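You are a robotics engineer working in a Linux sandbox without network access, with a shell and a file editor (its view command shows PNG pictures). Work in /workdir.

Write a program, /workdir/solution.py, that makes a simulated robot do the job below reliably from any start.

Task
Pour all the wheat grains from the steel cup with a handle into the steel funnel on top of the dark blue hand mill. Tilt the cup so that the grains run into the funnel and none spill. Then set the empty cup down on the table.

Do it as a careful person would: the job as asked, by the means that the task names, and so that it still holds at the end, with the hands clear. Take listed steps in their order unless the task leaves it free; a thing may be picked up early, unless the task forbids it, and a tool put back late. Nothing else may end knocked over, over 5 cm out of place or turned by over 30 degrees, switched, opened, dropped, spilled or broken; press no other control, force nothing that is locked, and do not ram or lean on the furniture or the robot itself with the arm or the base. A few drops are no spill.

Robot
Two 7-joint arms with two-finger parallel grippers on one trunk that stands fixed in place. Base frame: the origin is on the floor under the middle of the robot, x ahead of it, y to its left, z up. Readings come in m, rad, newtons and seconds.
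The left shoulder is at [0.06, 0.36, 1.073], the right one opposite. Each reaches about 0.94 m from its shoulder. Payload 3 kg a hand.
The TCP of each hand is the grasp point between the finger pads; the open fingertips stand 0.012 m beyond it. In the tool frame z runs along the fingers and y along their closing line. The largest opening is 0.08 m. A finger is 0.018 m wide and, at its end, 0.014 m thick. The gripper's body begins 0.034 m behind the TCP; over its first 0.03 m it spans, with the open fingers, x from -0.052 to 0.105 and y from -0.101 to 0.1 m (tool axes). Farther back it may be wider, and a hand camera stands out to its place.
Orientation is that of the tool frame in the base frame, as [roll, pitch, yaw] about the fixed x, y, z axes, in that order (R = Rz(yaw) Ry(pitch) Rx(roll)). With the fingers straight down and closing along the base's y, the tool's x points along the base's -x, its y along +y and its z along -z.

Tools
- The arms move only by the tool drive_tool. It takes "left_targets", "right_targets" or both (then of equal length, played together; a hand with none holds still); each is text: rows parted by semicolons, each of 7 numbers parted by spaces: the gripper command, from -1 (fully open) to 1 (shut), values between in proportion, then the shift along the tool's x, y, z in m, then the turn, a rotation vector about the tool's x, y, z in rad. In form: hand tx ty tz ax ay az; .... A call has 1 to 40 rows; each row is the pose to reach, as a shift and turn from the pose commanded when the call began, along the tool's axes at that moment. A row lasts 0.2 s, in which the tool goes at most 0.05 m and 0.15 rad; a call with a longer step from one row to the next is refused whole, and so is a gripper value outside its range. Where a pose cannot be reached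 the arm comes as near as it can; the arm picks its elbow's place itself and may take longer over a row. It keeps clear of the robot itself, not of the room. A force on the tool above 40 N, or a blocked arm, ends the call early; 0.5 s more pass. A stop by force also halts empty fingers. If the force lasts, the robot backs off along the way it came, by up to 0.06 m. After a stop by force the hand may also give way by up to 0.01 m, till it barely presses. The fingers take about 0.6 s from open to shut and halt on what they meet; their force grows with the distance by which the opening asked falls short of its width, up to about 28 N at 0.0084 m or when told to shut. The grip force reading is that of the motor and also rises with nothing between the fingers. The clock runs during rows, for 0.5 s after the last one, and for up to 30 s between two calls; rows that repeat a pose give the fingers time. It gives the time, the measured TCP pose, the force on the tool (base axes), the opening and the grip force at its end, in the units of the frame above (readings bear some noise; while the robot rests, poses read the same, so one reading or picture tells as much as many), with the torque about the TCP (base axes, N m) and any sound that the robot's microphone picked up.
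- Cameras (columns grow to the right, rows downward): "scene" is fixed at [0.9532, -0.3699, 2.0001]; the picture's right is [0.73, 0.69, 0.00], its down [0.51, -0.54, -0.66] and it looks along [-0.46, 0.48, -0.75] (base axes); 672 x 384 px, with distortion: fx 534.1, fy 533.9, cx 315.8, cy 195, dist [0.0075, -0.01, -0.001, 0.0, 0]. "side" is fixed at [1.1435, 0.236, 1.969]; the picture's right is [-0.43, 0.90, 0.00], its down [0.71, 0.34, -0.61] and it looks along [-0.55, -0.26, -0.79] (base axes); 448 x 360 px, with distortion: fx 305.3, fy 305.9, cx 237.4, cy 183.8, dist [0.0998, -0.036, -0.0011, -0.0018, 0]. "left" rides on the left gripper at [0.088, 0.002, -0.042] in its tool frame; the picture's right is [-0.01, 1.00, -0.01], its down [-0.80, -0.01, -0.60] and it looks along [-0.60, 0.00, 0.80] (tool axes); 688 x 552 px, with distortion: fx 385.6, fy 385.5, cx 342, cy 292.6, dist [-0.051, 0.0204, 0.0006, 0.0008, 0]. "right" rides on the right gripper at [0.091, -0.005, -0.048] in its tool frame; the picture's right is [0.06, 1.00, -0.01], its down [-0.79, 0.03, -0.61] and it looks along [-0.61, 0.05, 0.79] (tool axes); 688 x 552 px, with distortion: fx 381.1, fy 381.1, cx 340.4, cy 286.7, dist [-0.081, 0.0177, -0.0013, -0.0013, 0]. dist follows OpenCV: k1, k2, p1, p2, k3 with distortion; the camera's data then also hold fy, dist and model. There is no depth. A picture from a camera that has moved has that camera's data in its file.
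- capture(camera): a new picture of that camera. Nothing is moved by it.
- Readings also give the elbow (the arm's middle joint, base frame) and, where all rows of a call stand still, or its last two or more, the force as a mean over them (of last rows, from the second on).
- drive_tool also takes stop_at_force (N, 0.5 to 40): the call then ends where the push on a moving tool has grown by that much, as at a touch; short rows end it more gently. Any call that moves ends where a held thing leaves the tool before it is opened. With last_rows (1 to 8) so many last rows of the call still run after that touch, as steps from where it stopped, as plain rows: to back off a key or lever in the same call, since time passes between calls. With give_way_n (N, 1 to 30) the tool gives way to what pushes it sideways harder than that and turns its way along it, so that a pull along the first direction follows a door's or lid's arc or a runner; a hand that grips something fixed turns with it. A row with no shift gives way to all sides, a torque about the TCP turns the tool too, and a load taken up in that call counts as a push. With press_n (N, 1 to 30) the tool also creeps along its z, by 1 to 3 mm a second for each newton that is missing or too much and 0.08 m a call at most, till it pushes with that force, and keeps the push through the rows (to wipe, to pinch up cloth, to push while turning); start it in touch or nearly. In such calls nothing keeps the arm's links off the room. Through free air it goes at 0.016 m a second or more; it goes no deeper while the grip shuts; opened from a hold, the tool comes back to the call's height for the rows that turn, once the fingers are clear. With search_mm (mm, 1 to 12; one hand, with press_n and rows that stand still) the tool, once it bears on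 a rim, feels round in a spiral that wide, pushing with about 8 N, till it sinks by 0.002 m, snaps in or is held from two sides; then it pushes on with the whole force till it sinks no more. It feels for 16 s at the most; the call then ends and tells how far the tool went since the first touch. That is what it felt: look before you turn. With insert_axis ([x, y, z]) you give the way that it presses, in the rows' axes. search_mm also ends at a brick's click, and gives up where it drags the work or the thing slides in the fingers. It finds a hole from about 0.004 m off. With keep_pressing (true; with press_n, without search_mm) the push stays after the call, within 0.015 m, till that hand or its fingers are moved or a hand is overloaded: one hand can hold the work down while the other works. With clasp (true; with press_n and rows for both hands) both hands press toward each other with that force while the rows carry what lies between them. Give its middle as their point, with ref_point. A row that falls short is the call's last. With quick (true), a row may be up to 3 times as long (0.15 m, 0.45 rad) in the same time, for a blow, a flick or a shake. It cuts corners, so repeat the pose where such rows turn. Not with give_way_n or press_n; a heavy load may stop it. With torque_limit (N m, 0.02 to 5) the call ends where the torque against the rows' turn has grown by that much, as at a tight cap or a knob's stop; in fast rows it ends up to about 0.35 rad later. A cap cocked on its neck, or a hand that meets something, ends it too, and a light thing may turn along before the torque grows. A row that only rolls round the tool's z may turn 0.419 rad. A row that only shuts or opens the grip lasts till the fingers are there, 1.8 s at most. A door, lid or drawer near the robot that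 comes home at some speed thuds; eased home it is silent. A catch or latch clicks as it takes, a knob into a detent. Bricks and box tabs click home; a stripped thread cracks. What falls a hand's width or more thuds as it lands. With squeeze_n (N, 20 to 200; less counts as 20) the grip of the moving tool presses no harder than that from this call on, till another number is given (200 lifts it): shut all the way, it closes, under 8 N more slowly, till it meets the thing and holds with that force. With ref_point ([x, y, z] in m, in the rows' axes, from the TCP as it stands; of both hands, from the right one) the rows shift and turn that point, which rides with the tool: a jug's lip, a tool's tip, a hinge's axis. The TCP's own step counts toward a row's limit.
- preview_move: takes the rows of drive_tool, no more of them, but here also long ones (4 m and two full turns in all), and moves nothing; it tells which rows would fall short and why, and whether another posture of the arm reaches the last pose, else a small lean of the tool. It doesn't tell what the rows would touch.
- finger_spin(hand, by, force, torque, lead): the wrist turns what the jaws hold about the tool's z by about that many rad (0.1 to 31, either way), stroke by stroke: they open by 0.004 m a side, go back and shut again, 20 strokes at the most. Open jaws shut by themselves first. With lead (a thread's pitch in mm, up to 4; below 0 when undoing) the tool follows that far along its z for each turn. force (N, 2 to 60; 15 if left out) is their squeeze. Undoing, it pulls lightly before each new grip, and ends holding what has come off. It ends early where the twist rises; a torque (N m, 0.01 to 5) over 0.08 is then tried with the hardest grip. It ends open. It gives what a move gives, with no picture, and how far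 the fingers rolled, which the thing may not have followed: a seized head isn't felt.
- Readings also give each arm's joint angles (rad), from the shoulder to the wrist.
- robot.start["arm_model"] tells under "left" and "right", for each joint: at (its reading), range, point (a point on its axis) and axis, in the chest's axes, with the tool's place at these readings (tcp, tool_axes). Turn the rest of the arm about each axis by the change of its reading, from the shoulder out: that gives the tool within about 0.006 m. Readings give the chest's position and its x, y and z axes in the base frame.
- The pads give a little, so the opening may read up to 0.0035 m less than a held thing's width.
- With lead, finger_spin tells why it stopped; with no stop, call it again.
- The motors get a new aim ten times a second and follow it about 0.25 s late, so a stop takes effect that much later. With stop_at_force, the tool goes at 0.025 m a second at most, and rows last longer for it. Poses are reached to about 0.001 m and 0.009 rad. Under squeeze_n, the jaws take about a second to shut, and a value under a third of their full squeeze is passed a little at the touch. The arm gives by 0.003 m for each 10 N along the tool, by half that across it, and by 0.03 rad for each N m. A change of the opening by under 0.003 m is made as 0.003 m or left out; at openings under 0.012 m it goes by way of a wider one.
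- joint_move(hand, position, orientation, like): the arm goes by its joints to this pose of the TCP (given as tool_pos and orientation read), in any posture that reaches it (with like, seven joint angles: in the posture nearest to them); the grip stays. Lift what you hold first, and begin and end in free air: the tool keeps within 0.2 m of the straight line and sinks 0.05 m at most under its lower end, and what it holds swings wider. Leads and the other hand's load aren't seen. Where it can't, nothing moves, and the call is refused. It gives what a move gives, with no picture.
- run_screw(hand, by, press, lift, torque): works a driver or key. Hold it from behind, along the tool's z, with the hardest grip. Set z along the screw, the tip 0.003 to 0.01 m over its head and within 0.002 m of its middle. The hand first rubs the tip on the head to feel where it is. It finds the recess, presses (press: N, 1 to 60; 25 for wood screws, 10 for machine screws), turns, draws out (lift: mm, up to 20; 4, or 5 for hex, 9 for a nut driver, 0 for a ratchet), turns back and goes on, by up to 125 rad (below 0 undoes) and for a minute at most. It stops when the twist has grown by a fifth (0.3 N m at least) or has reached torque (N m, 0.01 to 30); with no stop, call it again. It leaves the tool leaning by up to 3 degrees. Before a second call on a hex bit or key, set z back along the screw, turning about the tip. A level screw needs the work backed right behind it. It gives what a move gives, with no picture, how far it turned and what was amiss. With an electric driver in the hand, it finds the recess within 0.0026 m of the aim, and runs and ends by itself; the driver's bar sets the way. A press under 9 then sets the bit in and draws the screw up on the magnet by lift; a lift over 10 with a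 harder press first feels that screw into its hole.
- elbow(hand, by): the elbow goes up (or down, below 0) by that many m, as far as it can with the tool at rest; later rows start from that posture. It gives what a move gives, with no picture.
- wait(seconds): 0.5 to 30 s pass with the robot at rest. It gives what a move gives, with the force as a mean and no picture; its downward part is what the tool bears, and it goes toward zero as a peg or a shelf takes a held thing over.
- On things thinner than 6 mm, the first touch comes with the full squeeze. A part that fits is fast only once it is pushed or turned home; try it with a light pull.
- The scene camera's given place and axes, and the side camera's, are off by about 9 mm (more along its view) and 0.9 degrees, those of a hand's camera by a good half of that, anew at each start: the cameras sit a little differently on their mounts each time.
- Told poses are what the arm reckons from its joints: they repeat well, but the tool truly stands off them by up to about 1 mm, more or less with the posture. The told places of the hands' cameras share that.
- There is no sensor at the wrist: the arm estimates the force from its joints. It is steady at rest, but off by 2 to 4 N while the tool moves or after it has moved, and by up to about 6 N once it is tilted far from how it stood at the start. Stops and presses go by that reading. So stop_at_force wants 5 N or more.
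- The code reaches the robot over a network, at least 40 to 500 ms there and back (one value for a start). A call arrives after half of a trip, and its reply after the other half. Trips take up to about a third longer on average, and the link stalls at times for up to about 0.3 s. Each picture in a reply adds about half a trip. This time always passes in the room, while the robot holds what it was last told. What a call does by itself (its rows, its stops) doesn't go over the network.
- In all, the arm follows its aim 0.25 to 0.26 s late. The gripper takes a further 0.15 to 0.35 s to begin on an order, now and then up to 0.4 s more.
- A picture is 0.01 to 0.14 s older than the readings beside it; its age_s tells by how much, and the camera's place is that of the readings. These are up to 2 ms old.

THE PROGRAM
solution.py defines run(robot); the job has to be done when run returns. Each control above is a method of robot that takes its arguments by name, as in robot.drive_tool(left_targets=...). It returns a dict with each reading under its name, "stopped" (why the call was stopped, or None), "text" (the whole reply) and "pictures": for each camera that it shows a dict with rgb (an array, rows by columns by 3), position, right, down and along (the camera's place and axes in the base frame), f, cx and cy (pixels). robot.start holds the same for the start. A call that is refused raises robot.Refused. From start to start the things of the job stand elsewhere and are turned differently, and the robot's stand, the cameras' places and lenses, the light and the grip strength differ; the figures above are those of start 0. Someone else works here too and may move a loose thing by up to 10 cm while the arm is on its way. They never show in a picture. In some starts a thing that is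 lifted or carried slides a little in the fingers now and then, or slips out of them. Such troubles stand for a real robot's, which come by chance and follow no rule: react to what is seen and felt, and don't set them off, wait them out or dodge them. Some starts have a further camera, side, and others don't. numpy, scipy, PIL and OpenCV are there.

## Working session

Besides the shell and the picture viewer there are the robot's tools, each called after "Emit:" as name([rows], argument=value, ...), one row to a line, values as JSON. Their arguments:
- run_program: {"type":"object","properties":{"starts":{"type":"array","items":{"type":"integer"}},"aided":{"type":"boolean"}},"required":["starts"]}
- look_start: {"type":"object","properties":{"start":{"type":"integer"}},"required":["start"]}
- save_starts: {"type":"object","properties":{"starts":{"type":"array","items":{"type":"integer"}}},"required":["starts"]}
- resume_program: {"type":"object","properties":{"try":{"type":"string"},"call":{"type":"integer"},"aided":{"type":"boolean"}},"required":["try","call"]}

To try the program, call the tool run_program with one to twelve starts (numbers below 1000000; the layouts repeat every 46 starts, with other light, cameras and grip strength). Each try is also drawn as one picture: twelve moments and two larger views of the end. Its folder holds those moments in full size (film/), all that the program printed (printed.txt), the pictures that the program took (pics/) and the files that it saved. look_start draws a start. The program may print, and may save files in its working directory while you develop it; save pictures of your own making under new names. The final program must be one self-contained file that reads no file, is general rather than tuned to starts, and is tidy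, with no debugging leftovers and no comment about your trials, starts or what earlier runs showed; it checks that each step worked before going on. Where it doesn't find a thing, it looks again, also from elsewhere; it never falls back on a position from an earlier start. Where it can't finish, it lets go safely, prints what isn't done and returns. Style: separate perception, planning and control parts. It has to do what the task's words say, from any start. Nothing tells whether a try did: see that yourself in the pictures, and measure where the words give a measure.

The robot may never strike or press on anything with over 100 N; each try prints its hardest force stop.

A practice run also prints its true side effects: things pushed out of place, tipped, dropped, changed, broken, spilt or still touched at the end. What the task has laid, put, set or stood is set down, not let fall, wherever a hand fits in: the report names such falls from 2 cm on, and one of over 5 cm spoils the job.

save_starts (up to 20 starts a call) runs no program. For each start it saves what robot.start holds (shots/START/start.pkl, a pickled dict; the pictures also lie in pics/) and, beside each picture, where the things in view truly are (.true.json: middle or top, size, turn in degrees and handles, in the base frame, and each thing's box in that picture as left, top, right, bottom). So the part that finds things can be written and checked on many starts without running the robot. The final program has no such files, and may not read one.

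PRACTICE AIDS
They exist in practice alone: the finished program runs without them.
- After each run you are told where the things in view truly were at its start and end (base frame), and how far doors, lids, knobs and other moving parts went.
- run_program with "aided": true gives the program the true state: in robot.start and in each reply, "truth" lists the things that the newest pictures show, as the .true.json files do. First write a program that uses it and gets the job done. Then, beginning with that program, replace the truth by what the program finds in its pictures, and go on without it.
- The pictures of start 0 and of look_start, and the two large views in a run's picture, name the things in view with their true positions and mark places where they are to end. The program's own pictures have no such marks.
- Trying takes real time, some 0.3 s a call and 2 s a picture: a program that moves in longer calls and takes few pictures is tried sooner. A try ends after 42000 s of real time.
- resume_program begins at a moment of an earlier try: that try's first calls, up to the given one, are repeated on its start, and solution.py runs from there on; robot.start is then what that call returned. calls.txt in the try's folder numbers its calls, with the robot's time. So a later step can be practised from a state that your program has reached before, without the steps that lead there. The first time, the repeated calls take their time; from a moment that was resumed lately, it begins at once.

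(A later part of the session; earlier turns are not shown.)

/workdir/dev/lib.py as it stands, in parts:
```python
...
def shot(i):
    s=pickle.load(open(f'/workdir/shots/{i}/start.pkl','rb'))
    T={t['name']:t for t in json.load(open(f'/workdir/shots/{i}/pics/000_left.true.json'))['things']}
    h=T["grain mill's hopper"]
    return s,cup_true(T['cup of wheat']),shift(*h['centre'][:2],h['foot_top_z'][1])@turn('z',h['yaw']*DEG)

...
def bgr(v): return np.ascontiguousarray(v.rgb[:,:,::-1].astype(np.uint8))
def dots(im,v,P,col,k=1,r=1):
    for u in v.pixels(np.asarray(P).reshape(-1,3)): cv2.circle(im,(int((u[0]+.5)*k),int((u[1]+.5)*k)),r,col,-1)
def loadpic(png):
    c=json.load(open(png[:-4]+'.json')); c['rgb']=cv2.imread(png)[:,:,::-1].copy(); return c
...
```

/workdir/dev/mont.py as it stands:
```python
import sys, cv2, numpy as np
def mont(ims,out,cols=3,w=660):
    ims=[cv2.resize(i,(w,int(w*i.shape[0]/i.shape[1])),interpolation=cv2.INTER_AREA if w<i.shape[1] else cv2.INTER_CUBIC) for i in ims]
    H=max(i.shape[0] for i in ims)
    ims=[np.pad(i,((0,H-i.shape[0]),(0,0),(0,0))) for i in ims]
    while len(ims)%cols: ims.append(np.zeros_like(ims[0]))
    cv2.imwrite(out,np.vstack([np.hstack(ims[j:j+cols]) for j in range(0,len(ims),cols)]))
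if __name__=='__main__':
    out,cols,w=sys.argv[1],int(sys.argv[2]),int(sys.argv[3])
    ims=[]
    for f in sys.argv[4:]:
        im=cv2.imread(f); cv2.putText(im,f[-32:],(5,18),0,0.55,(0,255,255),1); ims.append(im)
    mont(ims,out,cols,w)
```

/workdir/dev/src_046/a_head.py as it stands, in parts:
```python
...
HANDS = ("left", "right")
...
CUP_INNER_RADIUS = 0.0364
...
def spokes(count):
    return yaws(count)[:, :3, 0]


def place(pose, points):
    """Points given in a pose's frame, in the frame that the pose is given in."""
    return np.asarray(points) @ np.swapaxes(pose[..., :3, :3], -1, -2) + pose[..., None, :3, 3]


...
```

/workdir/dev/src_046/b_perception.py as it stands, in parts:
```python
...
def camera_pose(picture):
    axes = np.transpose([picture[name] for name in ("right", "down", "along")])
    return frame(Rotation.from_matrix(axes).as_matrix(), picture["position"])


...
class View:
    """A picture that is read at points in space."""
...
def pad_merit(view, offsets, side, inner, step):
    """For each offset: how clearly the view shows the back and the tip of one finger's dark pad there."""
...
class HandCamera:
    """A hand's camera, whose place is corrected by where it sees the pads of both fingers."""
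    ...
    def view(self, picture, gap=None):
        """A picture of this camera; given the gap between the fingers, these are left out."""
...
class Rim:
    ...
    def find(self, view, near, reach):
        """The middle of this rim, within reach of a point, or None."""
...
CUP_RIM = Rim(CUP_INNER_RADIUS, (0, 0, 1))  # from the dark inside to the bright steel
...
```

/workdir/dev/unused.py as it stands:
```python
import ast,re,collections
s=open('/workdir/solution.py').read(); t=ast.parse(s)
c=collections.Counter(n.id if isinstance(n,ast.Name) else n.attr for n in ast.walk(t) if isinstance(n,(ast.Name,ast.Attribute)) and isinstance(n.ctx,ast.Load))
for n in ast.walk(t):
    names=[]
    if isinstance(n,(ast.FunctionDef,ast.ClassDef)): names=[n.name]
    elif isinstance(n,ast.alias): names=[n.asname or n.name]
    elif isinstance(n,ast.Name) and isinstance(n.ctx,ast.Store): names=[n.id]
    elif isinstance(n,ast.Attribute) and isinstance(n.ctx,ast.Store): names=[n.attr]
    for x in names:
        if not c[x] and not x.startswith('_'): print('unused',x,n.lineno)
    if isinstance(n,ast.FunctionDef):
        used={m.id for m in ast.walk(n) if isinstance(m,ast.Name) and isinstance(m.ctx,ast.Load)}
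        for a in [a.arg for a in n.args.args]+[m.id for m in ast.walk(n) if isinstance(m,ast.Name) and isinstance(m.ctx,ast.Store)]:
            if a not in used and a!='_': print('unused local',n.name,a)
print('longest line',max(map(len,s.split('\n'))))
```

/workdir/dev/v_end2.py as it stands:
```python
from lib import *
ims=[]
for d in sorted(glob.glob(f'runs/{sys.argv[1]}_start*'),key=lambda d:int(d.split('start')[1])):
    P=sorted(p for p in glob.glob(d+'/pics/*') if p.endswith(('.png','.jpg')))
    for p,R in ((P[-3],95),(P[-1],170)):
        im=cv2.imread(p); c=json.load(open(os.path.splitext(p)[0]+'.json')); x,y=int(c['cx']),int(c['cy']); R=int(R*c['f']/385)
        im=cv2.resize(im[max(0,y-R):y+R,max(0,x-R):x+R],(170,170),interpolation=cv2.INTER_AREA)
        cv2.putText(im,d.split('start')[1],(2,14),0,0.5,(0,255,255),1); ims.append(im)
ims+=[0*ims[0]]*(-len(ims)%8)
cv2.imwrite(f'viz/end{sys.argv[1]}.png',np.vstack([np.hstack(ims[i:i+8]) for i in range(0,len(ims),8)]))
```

View /workdir/viz/end046.png

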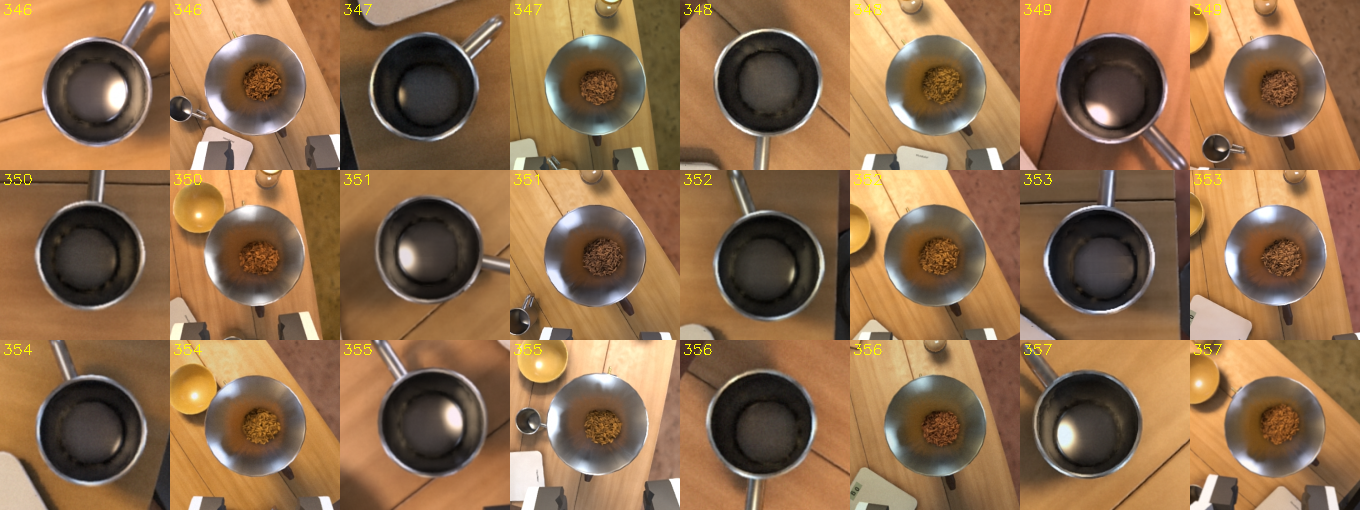

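Emit:
run_program(starts=[358,359,360,361,362,363,364,365,366,367,368,369])

```text
start 358: the program ran to its end; ended at 157 s after 86 calls; force stops 0; side effects: none; picture: runs/047_start358/film.png
truly, at the start (base frame, m): cup of wheat middle [0.869, 0.096, 0.901], turned 101.0 degrees; grain mill's hopper middle [0.635, -0.461, 1.176], turned -4.0 degrees
truly, at the end (base frame, m): cup of wheat middle [0.419, -0.022, 0.901], turned 91.0 degrees; grain mill's hopper middle [0.635, -0.461, 1.176], turned -4.0 degrees
truly, parts that move: grain mill crank turns from 0 (shut) to 360 (open) degrees: 0 at the start, 0 to 0 on the way, 0 at the end; burr screw turns from 0 (shut) to 90 (open) degrees: 0 at the start, 0 to 0 on the way, 0 at the end; table right north drawer slides from 0 (shut) to 288 (open) mm: 0 at the start, 0 to 0 on the way, 0 at the end; kitchen scale tare button slides from 0 (shut) to 2 (open) mm: -0 at the start, -0 to -0 on the way, -0 at the end; grain mill crank grip turns from 0 (shut) to 360 (open) degrees: 0 at the start, 0 to 0 on the way, 0 at the end
The wheat is in the funnel and the empty cup stands on the table.

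start 359: the program ran to its end; ended at 210 s after 106 calls; force stops 0; side effects: none; picture: runs/047_start359/film.png
truly, at the start (base frame, m): cup of wheat middle [0.757, 0.134, 0.895], turned -175.0 degrees; grain mill's hopper middle [0.702, -0.248, 1.171], turned -7.0 degrees
truly, at the end (base frame, m): cup of wheat middle [0.703, -0.019, 0.895], turned -89.0 degrees; grain mill's hopper middle [0.702, -0.248, 1.171], turned -7.0 degrees
truly, parts that move: grain mill crank turns from 0 (shut) to 360 (open) degrees: 0 at the start, 0 to 0 on the way, 0 at the end; burr screw turns from 0 (shut) to 90 (open) degrees: 0 at the start, 0 to 0 on the way, 0 at the end; kitchen scale tare button slides from 0 (shut) to 2 (open) mm: -0 at the start, -0 to -0 on the way, -0 at the end; grain mill crank grip turns from 0 (shut) to 360 (open) degrees: 0 at the start, 0 to 0 on the way, 0 at the end
The wheat is in the funnel and the empty cup stands on the table.

start 360: the program ran to its end; ended at 197 s after 96 calls; force stops 0; side effects: none; picture: runs/047_start360/film.png
truly, at the start (base frame, m): cup of wheat middle [0.557, 0.458, 0.895], turned 166.0 degrees; grain mill's hopper middle [0.75, -0.089, 1.17], turned 2.0 degrees
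truly, at the end (base frame, m): cup of wheat middle [0.662, 0.039, 0.895], turned -119.0 degrees; grain mill's hopper middle [0.75, -0.089, 1.17], turned 2.0 degrees
truly, parts that move: grain mill crank turns from 0 (shut) to 360 (open) degrees: 0 at the start, 0 to 0 on the way, 0 at the end; burr screw turns from 0 (shut) to 90 (open) degrees: 0 at the start, 0 to 0 on the way, 0 at the end; kitchen scale tare button slides from 0 (shut) to 2 (open) mm: -0 at the start, -0 to -0 on the way, -0 at the end; grain mill crank grip turns from 0 (shut) to 360 (open) degrees: 0 at the start, 0 to 0 on the way, 0 at the end; table left south drawer slides from 0 (shut) to 288 (open) mm: 0 at the start, 0 to 0 on the way, 0 at the end
The wheat is in the funnel and the empty cup stands on the table.

start 361: the program ran to its end; ended at 245 s after 124 calls; force stops 0; side effects: none; picture: runs/047_start361/film.png
truly, at the start (base frame, m): cup of wheat middle [0.728, 0.175, 0.897], turned 129.0 degrees; grain mill's hopper middle [0.643, -0.218, 1.172], turned -5.0 degrees
truly, at the end (base frame, m): cup of wheat middle [0.441, 0.192, 0.897], turned -59.0 degrees; grain mill's hopper middle [0.643, -0.218, 1.172], turned -5.0 degrees
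truly, parts that move: grain mill crank turns from 0 (shut) to 360 (open) degrees: 0 at the start, 0 to 0 on the way, 0 at the end; burr screw turns from 0 (shut) to 90 (open) degrees: 0 at the start, 0 to 0 on the way, 0 at the end; kitchen scale tare button slides from 0 (shut) to 2 (open) mm: -0 at the start, -0 to -0 on the way, -0 at the end; grain mill crank grip turns from 0 (shut) to 360 (open) degrees: 0 at the start, 0 to 0 on the way, 0 at the end; table right north drawer slides from 0 (shut) to 288 (open) mm: 0 at the start, 0 to 0 on the way, 0 at the end
Gripping anew, because the cup has slid toward the fingertips.
The wheat is in the funnel and the empty cup stands on the table.

start 362: the program ran to its end; ended at 150 s after 80 calls; force stops 0; side effects: none; picture: runs/047_start362/film.png
truly, at the start (base frame, m): cup of wheat middle [0.309, 0.923, 0.91], turned 67.0 degrees; grain mill's hopper middle [0.639, 0.398, 1.185], turned 43.0 degrees
truly, at the end (base frame, m): cup of wheat middle [0.309, 0.925, 0.91], turned 66.0 degrees; grain mill's hopper middle [0.639, 0.398, 1.185], turned 43.0 degrees
truly, parts that move: grain mill crank turns from 0 (shut) to 360 (open) degrees: 0 at the start, 0 to 0 on the way, 0 at the end; burr screw turns from 0 (shut) to 90 (open) degrees: 0 at the start, 0 to 0 on the way, 0 at the end; grain mill crank grip turns from 0 (shut) to 360 (open) degrees: 0 at the start, 0 to 0 on the way, 0 at the end; kitchen scale tare button slides from 0 (shut) to 2 (open) mm: -0 at the start, -0 to -0 on the way, -0 at the end
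The wheat is in the funnel and the empty cup stands on the table.

start 363: the program ran to its end; ended at 168 s after 89 calls; force stops 0; side effects: none; picture: runs/047_start363/film.png
truly, at the start (base frame, m): cup of wheat middle [0.695, 0.115, 0.906], turned 170.0 degrees; grain mill's hopper middle [0.689, -0.214, 1.181], turned -2.0 degrees
truly, at the end (base frame, m): cup of wheat middle [0.472, 0.225, 0.906], turned -61.0 degrees; grain mill's hopper middle [0.689, -0.214, 1.181], turned -2.0 degrees
truly, parts that move: grain mill crank turns from 0 (shut) to 360 (open) degrees: 0 at the start, 0 to 0 on the way, 0 at the end; burr screw turns from 0 (shut) to 90 (open) degrees: 0 at the start, 0 to 0 on the way, 0 at the end; kitchen scale tare button slides from 0 (shut) to 2 (open) mm: -0 at the start, -0 to -0 on the way, -0 at the end; grain mill crank grip turns from 0 (shut) to 360 (open) degrees: 0 at the start, 0 to 0 on the way, 0 at the end
The wheat is in the funnel and the empty cup stands on the table.

start 364: the program ran to its end; ended at 192 s after 103 calls; force stops 0; side effects: none; picture: runs/047_start364/film.png
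truly, at the start (base frame, m): cup of wheat middle [0.81, 0.325, 0.895], turned -15.0 degrees; grain mill's hopper middle [0.729, -0.213, 1.17], turned -6.0 degrees
truly, at the end (base frame, m): cup of wheat middle [0.479, 0.002, 0.895], turned 89.0 degrees; grain mill's hopper middle [0.729, -0.213, 1.17], turned -6.0 degrees
truly, parts that move: grain mill crank turns from 0 (shut) to 360 (open) degrees: 0 at the start, 0 to 0 on the way, 0 at the end; burr screw turns from 0 (shut) to 90 (open) degrees: 0 at the start, 0 to 0 on the way, 0 at the end; kitchen scale tare button slides from 0 (shut) to 2 (open) mm: -0 at the start, -0 to -0 on the way, -0 at the end; grain mill crank grip turns from 0 (shut) to 360 (open) degrees: 0 at the start, 0 to 0 on the way, 0 at the end
Looking again, because the cup is no longer where it was seen.
The wheat is in the funnel and the empty cup stands on the table.

start 365: the program ran to its end; ended at 391 s after 148 calls; force stops 0; side effects: none; picture: runs/047_start365/film.png
truly, at the start (base frame, m): cup of wheat middle [0.676, 0.345, 0.901], turned 179.0 degrees; grain mill's hopper middle [0.678, -0.032, 1.176], turned 6.0 degrees
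truly, at the end (base frame, m): cup of wheat middle [0.412, 0.353, 0.901], turned -31.0 degrees; grain mill's hopper middle [0.678, -0.032, 1.176], turned 6.0 degrees
truly, parts that move: grain mill crank turns from 0 (shut) to 360 (open) degrees: 0 at the start, 0 to 0 on the way, 0 at the end; burr screw turns from 0 (shut) to 90 (open) degrees: 0 at the start, 0 to 0 on the way, 0 at the end; kitchen scale tare button slides from 0 (shut) to 2 (open) mm: -0 at the start, -0 to -0 on the way, -0 at the end; grain mill crank grip turns from 0 (shut) to 360 (open) degrees: 0 at the start, 0 to 0 on the way, 0 at the end; table left south drawer slides from 0 (shut) to 288 (open) mm: 0 at the start, 0 to 0 on the way, 0 at the end
Looking again, because the left hand did not get through (stopped in row 4 (left hand): the force on the tool changed by as much as was asked; the commanded pose now lies on the row's line, as far along as the tool got).
Gripping anew, because the cup is not seen where the fingers should hold it.
Gripping anew, because the cup is not seen where the fingers should hold it.
The wheat is in the funnel and the empty cup stands on the table.

start 366: the program ran to its end; ended at 215 s after 98 calls; force stops 0; side effects: none; picture: runs/047_start366/film.png
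truly, at the start (base frame, m): cup of wheat middle [0.824, 0.226, 0.91], turned 142.0 degrees; grain mill's hopper middle [0.69, -0.232, 1.185], turned -4.0 degrees
truly, at the end (base frame, m): cup of wheat middle [0.686, 0.098, 0.91], turned -62.0 degrees; grain mill's hopper middle [0.69, -0.232, 1.185], turned -4.0 degrees
truly, parts that move: burr screw turns from 0 (shut) to 90 (open) degrees: 0 at the start, 0 to 0 on the way, 0 at the end; grain mill crank turns from 0 (shut) to 360 (open) degrees: 0 at the start, 0 to 0 on the way, 0 at the end; kitchen scale tare button slides from 0 (shut) to 2 (open) mm: -0 at the start, -0 to -0 on the way, -0 at the end; grain mill crank grip turns from 0 (shut) to 360 (open) degrees: 0 at the start, 0 to 0 on the way, 0 at the end
The wheat is in the funnel and the empty cup stands on the table.

start 367: the program ran to its end; ended at 551 s after 212 calls; force stops 0; side effects: none; picture: runs/047_start367/film.png
truly, at the start (base frame, m): cup of wheat middle [0.732, 0.091, 0.893], turned -118.0 degrees; grain mill's hopper middle [0.744, -0.044, 1.169], turned 6.0 degrees
truly, at the end (base frame, m): cup of wheat middle [0.304, -0.137, 0.033], turned 85.0 degrees; grain mill's hopper middle [0.744, -0.044, 1.169], turned 6.0 degrees
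truly, parts that move: grain mill crank turns from 0 (shut) to 360 (open) degrees: 0 at the start, 0 to 2.3 on the way, 2.3 at the end; burr screw turns from 0 (shut) to 90 (open) degrees: 0 at the start, 0 to 0 on the way, 0 at the end; kitchen scale tare button slides from 0 (shut) to 2 (open) mm: -0 at the start, -0 to -0 on the way, -0 at the end; grain mill crank grip turns from 0 (shut) to 360 (open) degrees: 0 at the start, 0 to 10 on the way, 10 at the end; table left south drawer slides from 0 (shut) to 288 (open) mm: 0 at the start, 0 to 0 on the way, 0 at the end
While setting the cup down: the cup has slipped out of the fingers.
Not done: the cup was not found on the table. The cup has been poured.

start 368: the program ran to its end; ended at 208 s after 100 calls; force stops 0; side effects: none; picture: runs/047_start368/film.png
truly, at the start (base frame, m): cup of wheat middle [0.795, 0.213, 0.907], turned -48.0 degrees; grain mill's hopper middle [0.749, -0.159, 1.182], turned 3.0 degrees
truly, at the end (base frame, m): cup of wheat middle [0.721, 0.09, 0.907], turned -92.0 degrees; grain mill's hopper middle [0.749, -0.159, 1.182], turned 3.0 degrees
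truly, parts that move: grain mill crank turns from 0 (shut) to 360 (open) degrees: 0 at the start, 0 to 0 on the way, 0 at the end; burr screw turns from 0 (shut) to 90 (open) degrees: 0 at the start, 0 to 0 on the way, 0 at the end; kitchen scale tare button slides from 0 (shut) to 2 (open) mm: -0 at the start, -0 to -0 on the way, -0 at the end; grain mill crank grip turns from 0 (shut) to 360 (open) degrees: 0 at the start, 0 to 0 on the way, 0 at the end
The wheat is in the funnel and the empty cup stands on the table.

start 369: the program ran to its end; ended at 172 s after 94 calls; force stops 0; side effects: none; picture: runs/047_start369/film.png
truly, at the start (base frame, m): cup of wheat middle [0.784, 0.361, 0.899], turned -145.0 degrees; grain mill's hopper middle [0.706, -0.183, 1.175], turned -6.0 degrees
truly, at the end (base frame, m): cup of wheat middle [0.472, -0.017, 0.899], turned -61.0 degrees; grain mill's hopper middle [0.706, -0.183, 1.175], turned -6.0 degrees
truly, parts that move: grain mill crank turns from 0 (shut) to 360 (open) degrees: 0 at the start, 0 to 0 on the way, 0 at the end; burr screw turns from 0 (shut) to 90 (open) degrees: 0 at the start, 0 to 0 on the way, 0 at the end; table right north drawer slides from 0 (shut) to 288 (open) mm: 0 at the start, 0 to 0 on the way, 0 at the end; kitchen scale tare button slides from 0 (shut) to 2 (open) mm: -0 at the start, -0 to -0 on the way, -0 at the end; grain mill crank grip turns from 0 (shut) to 360 (open) degrees: 0 at the start, 0 to 0 on the way, 0 at the end
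The wheat is in the funnel and the empty cup stands on the table.
```

```bash
cd /workdir; dev/py dev/v_end2.py 047; cut -c1-60 runs/047_start365/calls.txt | sed -n 1,110p | awk '{printf "%s:%s:%s ",$1,$2,substr($4,1,5)}'; echo; ls runs/047_start365/pics | grep png | tr '\n' ' '
```

```text
1:3.3:joint 2:5.5:joint 3:7.7:joint 4:9.8:joint 5:11.8:joint 6:12.1:captu 7:14.8:joint 8:16.8:joint 9:17.2:captu 10:17.6:captu 11:19.9:joint 12:21.7:joint 13:22.0:captu 14:54.2:drive 15:56.7:joint 16:57.9:drive 17:58.2:captu 18:60.9:drive 19:61.2:captu 20:65.7:drive 21:67.1:drive 22:69.7:drive 23:71.7:drive 24:73.8:joint 25:76.6:joint 26:76.9:captu 27:77.4:captu 28:80.5:joint 29:82.2:joint 30:82.5:captu 31:114.9:drive 32:117.0:joint 33:119.2:joint 34:120.2:drive 35:120.6:captu 36:123.3:drive 37:123.6:captu 38:127.7:drive 39:129.5:drive 40:129.8:captu 41:132.2:drive 42:134.8:drive 43:136.6:drive 44:139.4:joint 45:141.5:joint 46:141.8:captu 47:142.3:captu 48:145.4:joint 49:147.2:joint 50:147.5:captu 51:179.8:drive 52:181.6:joint 53:183.3:joint 54:184.4:drive 55:184.7:captu 56:187.4:drive 57:187.7:captu 58:191.8:drive 59:193.7:drive 60:194.0:captu 61:196.4:drive 62:199.1:drive 63:200.9:drive 64:203.7:joint 65:204.0:captu 66:204.5:captu 67:206.9:joint 68:208.8:joint 69:209.1:captu 70:222.0:drive 71:223.8:joint 72:224.8:drive 73:225.2:captu 74:227.8:drive 75:228.2:captu 76:232.2:drive 77:234.1:drive 78:234.4:captu 79:237.7:drive 80:238.0:captu 81:238.8:captu 82:246.1:drive 83:246.4:captu 84:251.1:drive 85:251.5:captu 86:255.9:drive 87:256.2:captu 88:258.4:drive 89:261.0:drive 90:262.9:drive 91:264.9:joint 92:265.2:captu 93:265.7:captu 94:268.3:joint 95:268.6:captu 96:272.2:joint 97:274.1:drive 98:276.8:joint 99:278.8:joint 100:280.6:joint 101:283.2:joint 102:284.2:drive 103:284.5:captu 104:287.2:drive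 105:287.5:captu 106:291.6:drive 107:294.1:drive 108:294.4:captu 109:297.8:drive 110:298.1:captu 
000_left.png 000_right.png 000_scene.png 000_side.png 008_right.png 012_left.png 013_right.png 016_left.png 022_left.png 025_left.png 034_left.png 035_right.png 039_left.png 045_left.png 048_left.png 051_left.png 059_left.png 060_right.png 064_left.png 070_left.png 072_left.png 076_left.png 082_left.png 083_right.png 086_left.png 091_left.png 093_left.png 097_left.png 099_left.png 100_left.png 102_left.png 105_left.png 107_left.png 113_left.png 114_right.png 116_left.png 125_right.png 127_right.png 131_right.png 133_right.png 135_right.png 138_right.png 140_right.png 142_right.png 146_right.png 148_right.png 151_right.png 153_right.png 155_right.png 164_left.png 165_right.png 167_left.png 169_left.png 174_right.png 
```

View /workdir/viz/end047.png

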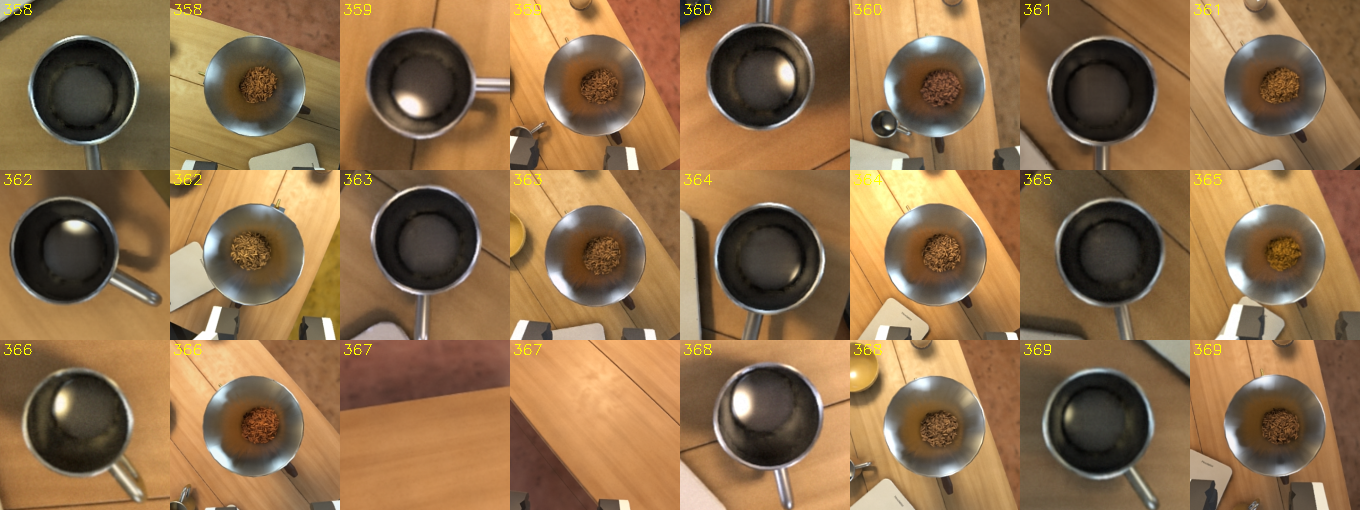

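View /workdir/runs/047_start367/film.png

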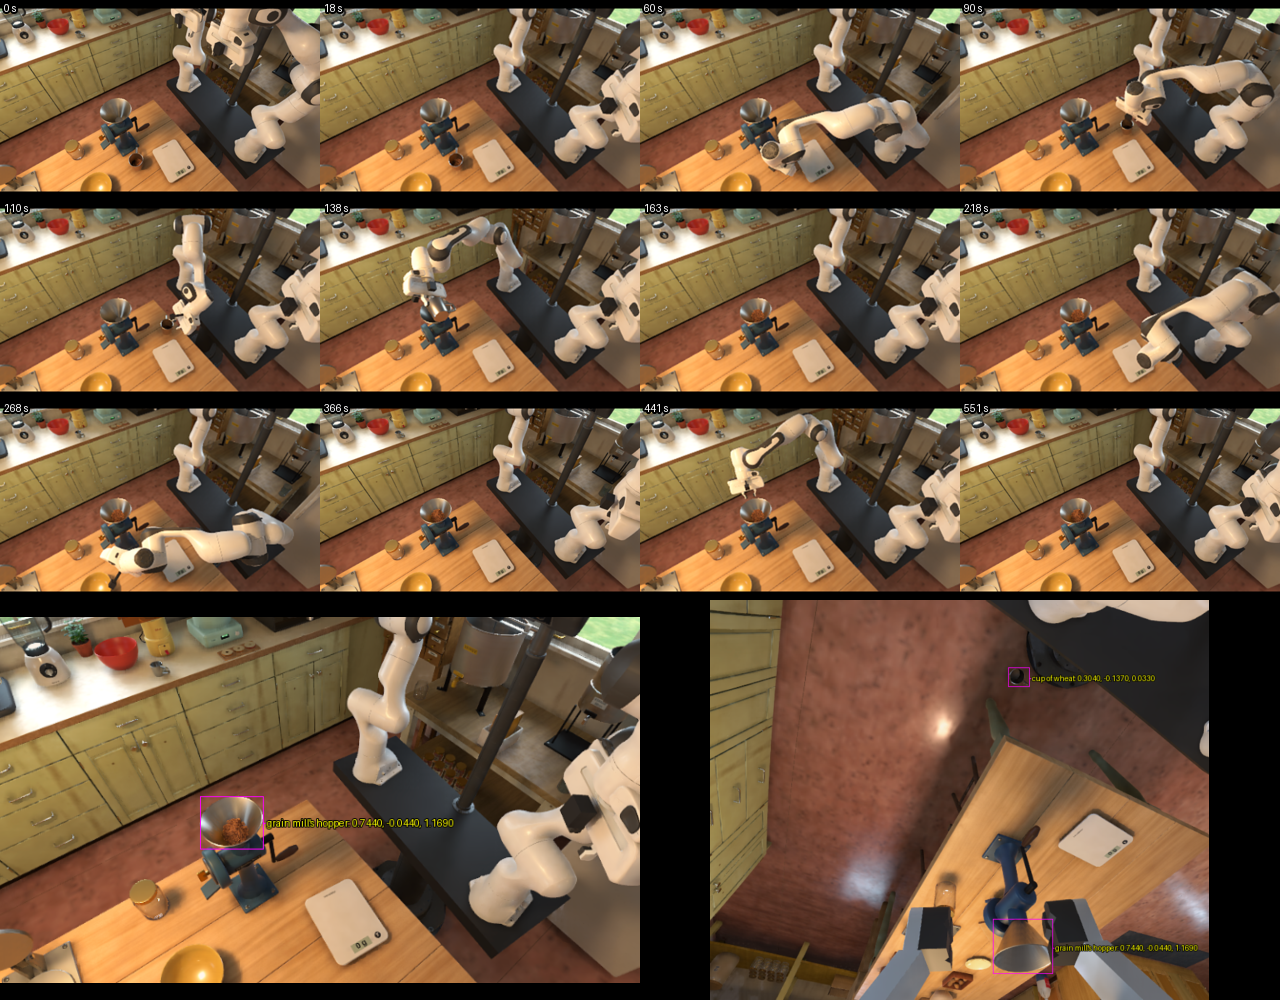

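Emit:
save_starts(starts=[365])

```text
shots/365: start.pkl, pics/000_scene.true.json, pics/000_right.true.json, pics/000_left.true.json, pics/000_side.true.json
```

```bash
cd /workdir; cat > dev/t_365.py <<'EOF'
from lib import *
np.set_printoptions(precision=1,suppress=True)
s,cup,mill=shot(365)
for n in HANDS:
    c=HandCamera(s,n); err=(c.told[:3,3]-c.mount[:3,3]); v=View(s['pictures'][n],c.told)
    print(n,'corr mm',err*1000,[round(float(pad_merit(v,err[None],sd,0.04,0.0004)[0]),2) for sd in (-1,1)])
c=HandCamera(s,'left'); ims=[]
for k in ('000','016','022','025','039','045','048','051','076','097'):
    p=loadpic(f'runs/047_start365/pics/{k}_left.png'); v=c.view(p,0.08 if k<'020' else 0.036 if k not in('051','076','097') else None)
    m=CUP_RIM.find(v,cup[:3,3],0.03) if k not in('000','051','076','097') else None
    print(k,None if m is None else (m-cup[:3,3])*1000)
    if k in('000','025','051','097'):
        im=bgr(v); dots(im,v,place(cup,CUP_INNER_RADIUS*spokes(40)),(0,255,0),r=2)
        if m is not None: dots(im,v,m+CUP_INNER_RADIUS*spokes(40),(0,0,255),r=2)
        tool=camera_pose(p)@inv(c.told); g={'000':0.04,'025':0.018}.get(k,0.0015)
        for sd in(-1,1): dots(im,v,place(tool,np.linspace([0.007,sd*(g+0.0103),-0.0055],[0.007,sd*(g+0.0103),0.011],6)),(255,0,255),r=2)
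        ims.append(im)
cv2.imwrite('viz/s365.png',np.vstack([np.hstack(ims[:2]),np.hstack(ims[2:])]))
EOF
dev/py dev/t_365.py
```

```text
left corr mm [ 14.2   1.  -15.2] [0.89, 1.07]
right corr mm [-1.   2.5  0.5] [0.82, 0.97]
000 None
016 [ 0.1  0.8 -1.3]
022 [-0.7 -0.6 -1. ]
025 [0.3 0.  0.1]
039 [ 0.1  0.5 -1.5]
045 [ 0.2 -0.8 -1.6]
048 [ 0.6 -0.4 -0.6]
051 None
076 None
097 None
```

View /workdir/viz/s365.png

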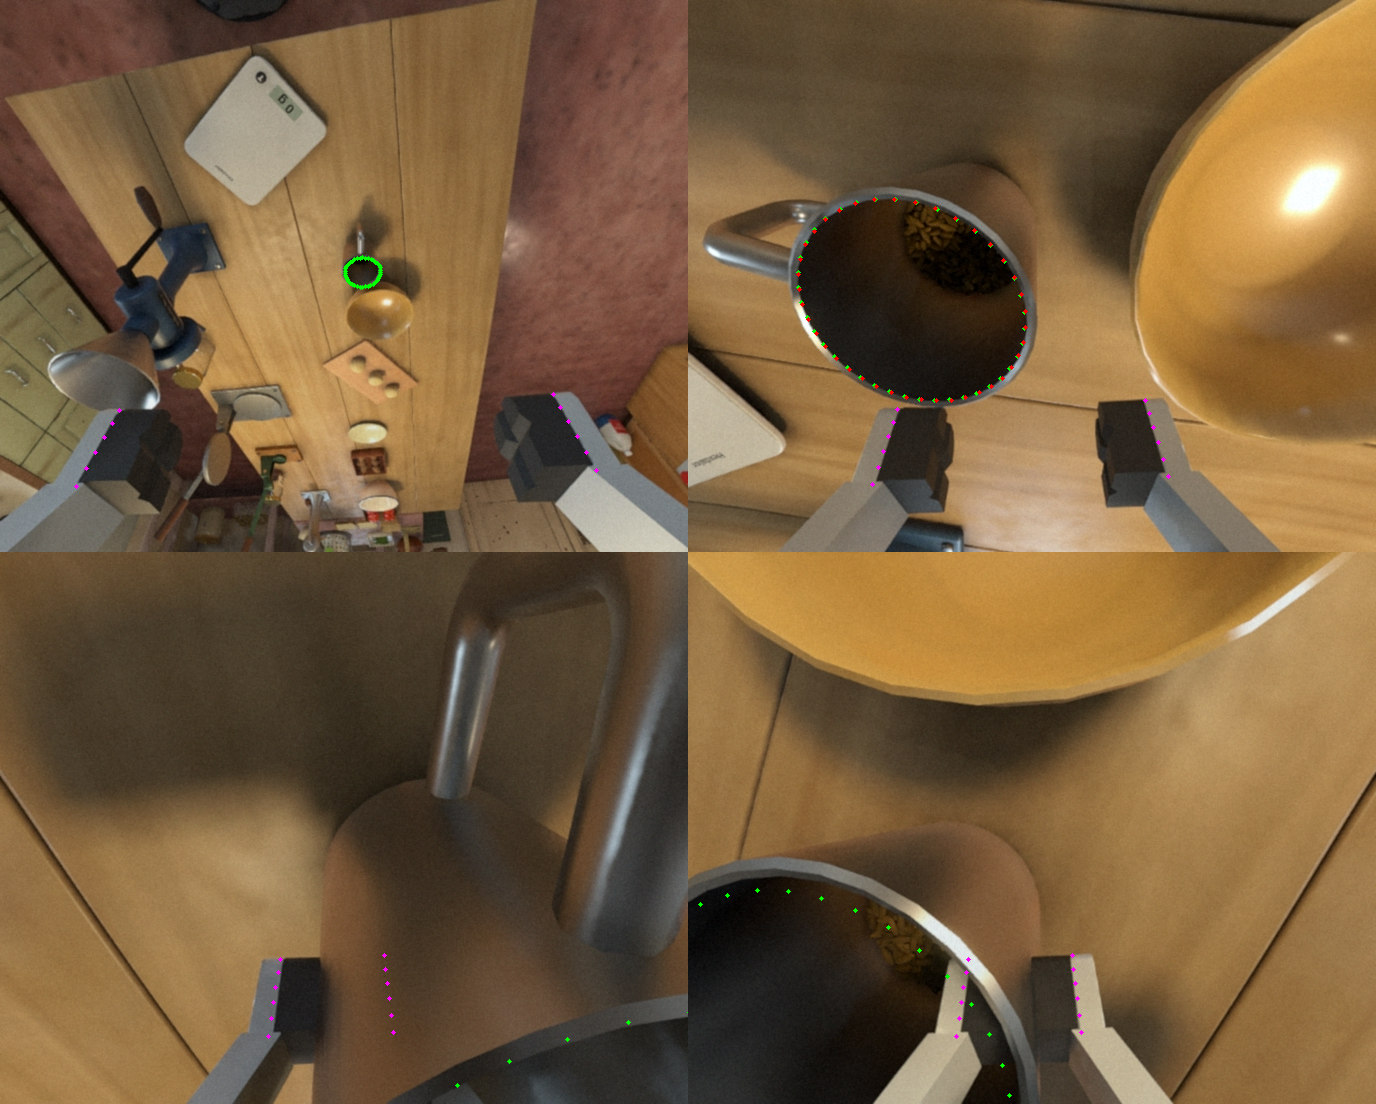

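```bash
cd /workdir; cmp solution.py dev/final_046.py && cmp solution.py runs/047_start369/solution.py && echo identical; grep -nE "truth|open\(|pickle|_log|hooks|TODO" solution.py; python3 dev/unused.py; tail -12 solution.py
```

```text
identical
unused run 1292
longest line 118

def run(robot):
    job = Job(robot)
    try:
        job.do()
        print("The wheat is in the funnel and the empty cup stands on the table.")
    except (Trouble, robot.Refused) as trouble:
        print(f"Not done: {trouble}. The cup has {'' if job.pours else 'not '}been poured.")
    try:
        job.rest()
    except Trouble as trouble:
        print(f"The hands are not back at rest: {trouble}.")
```

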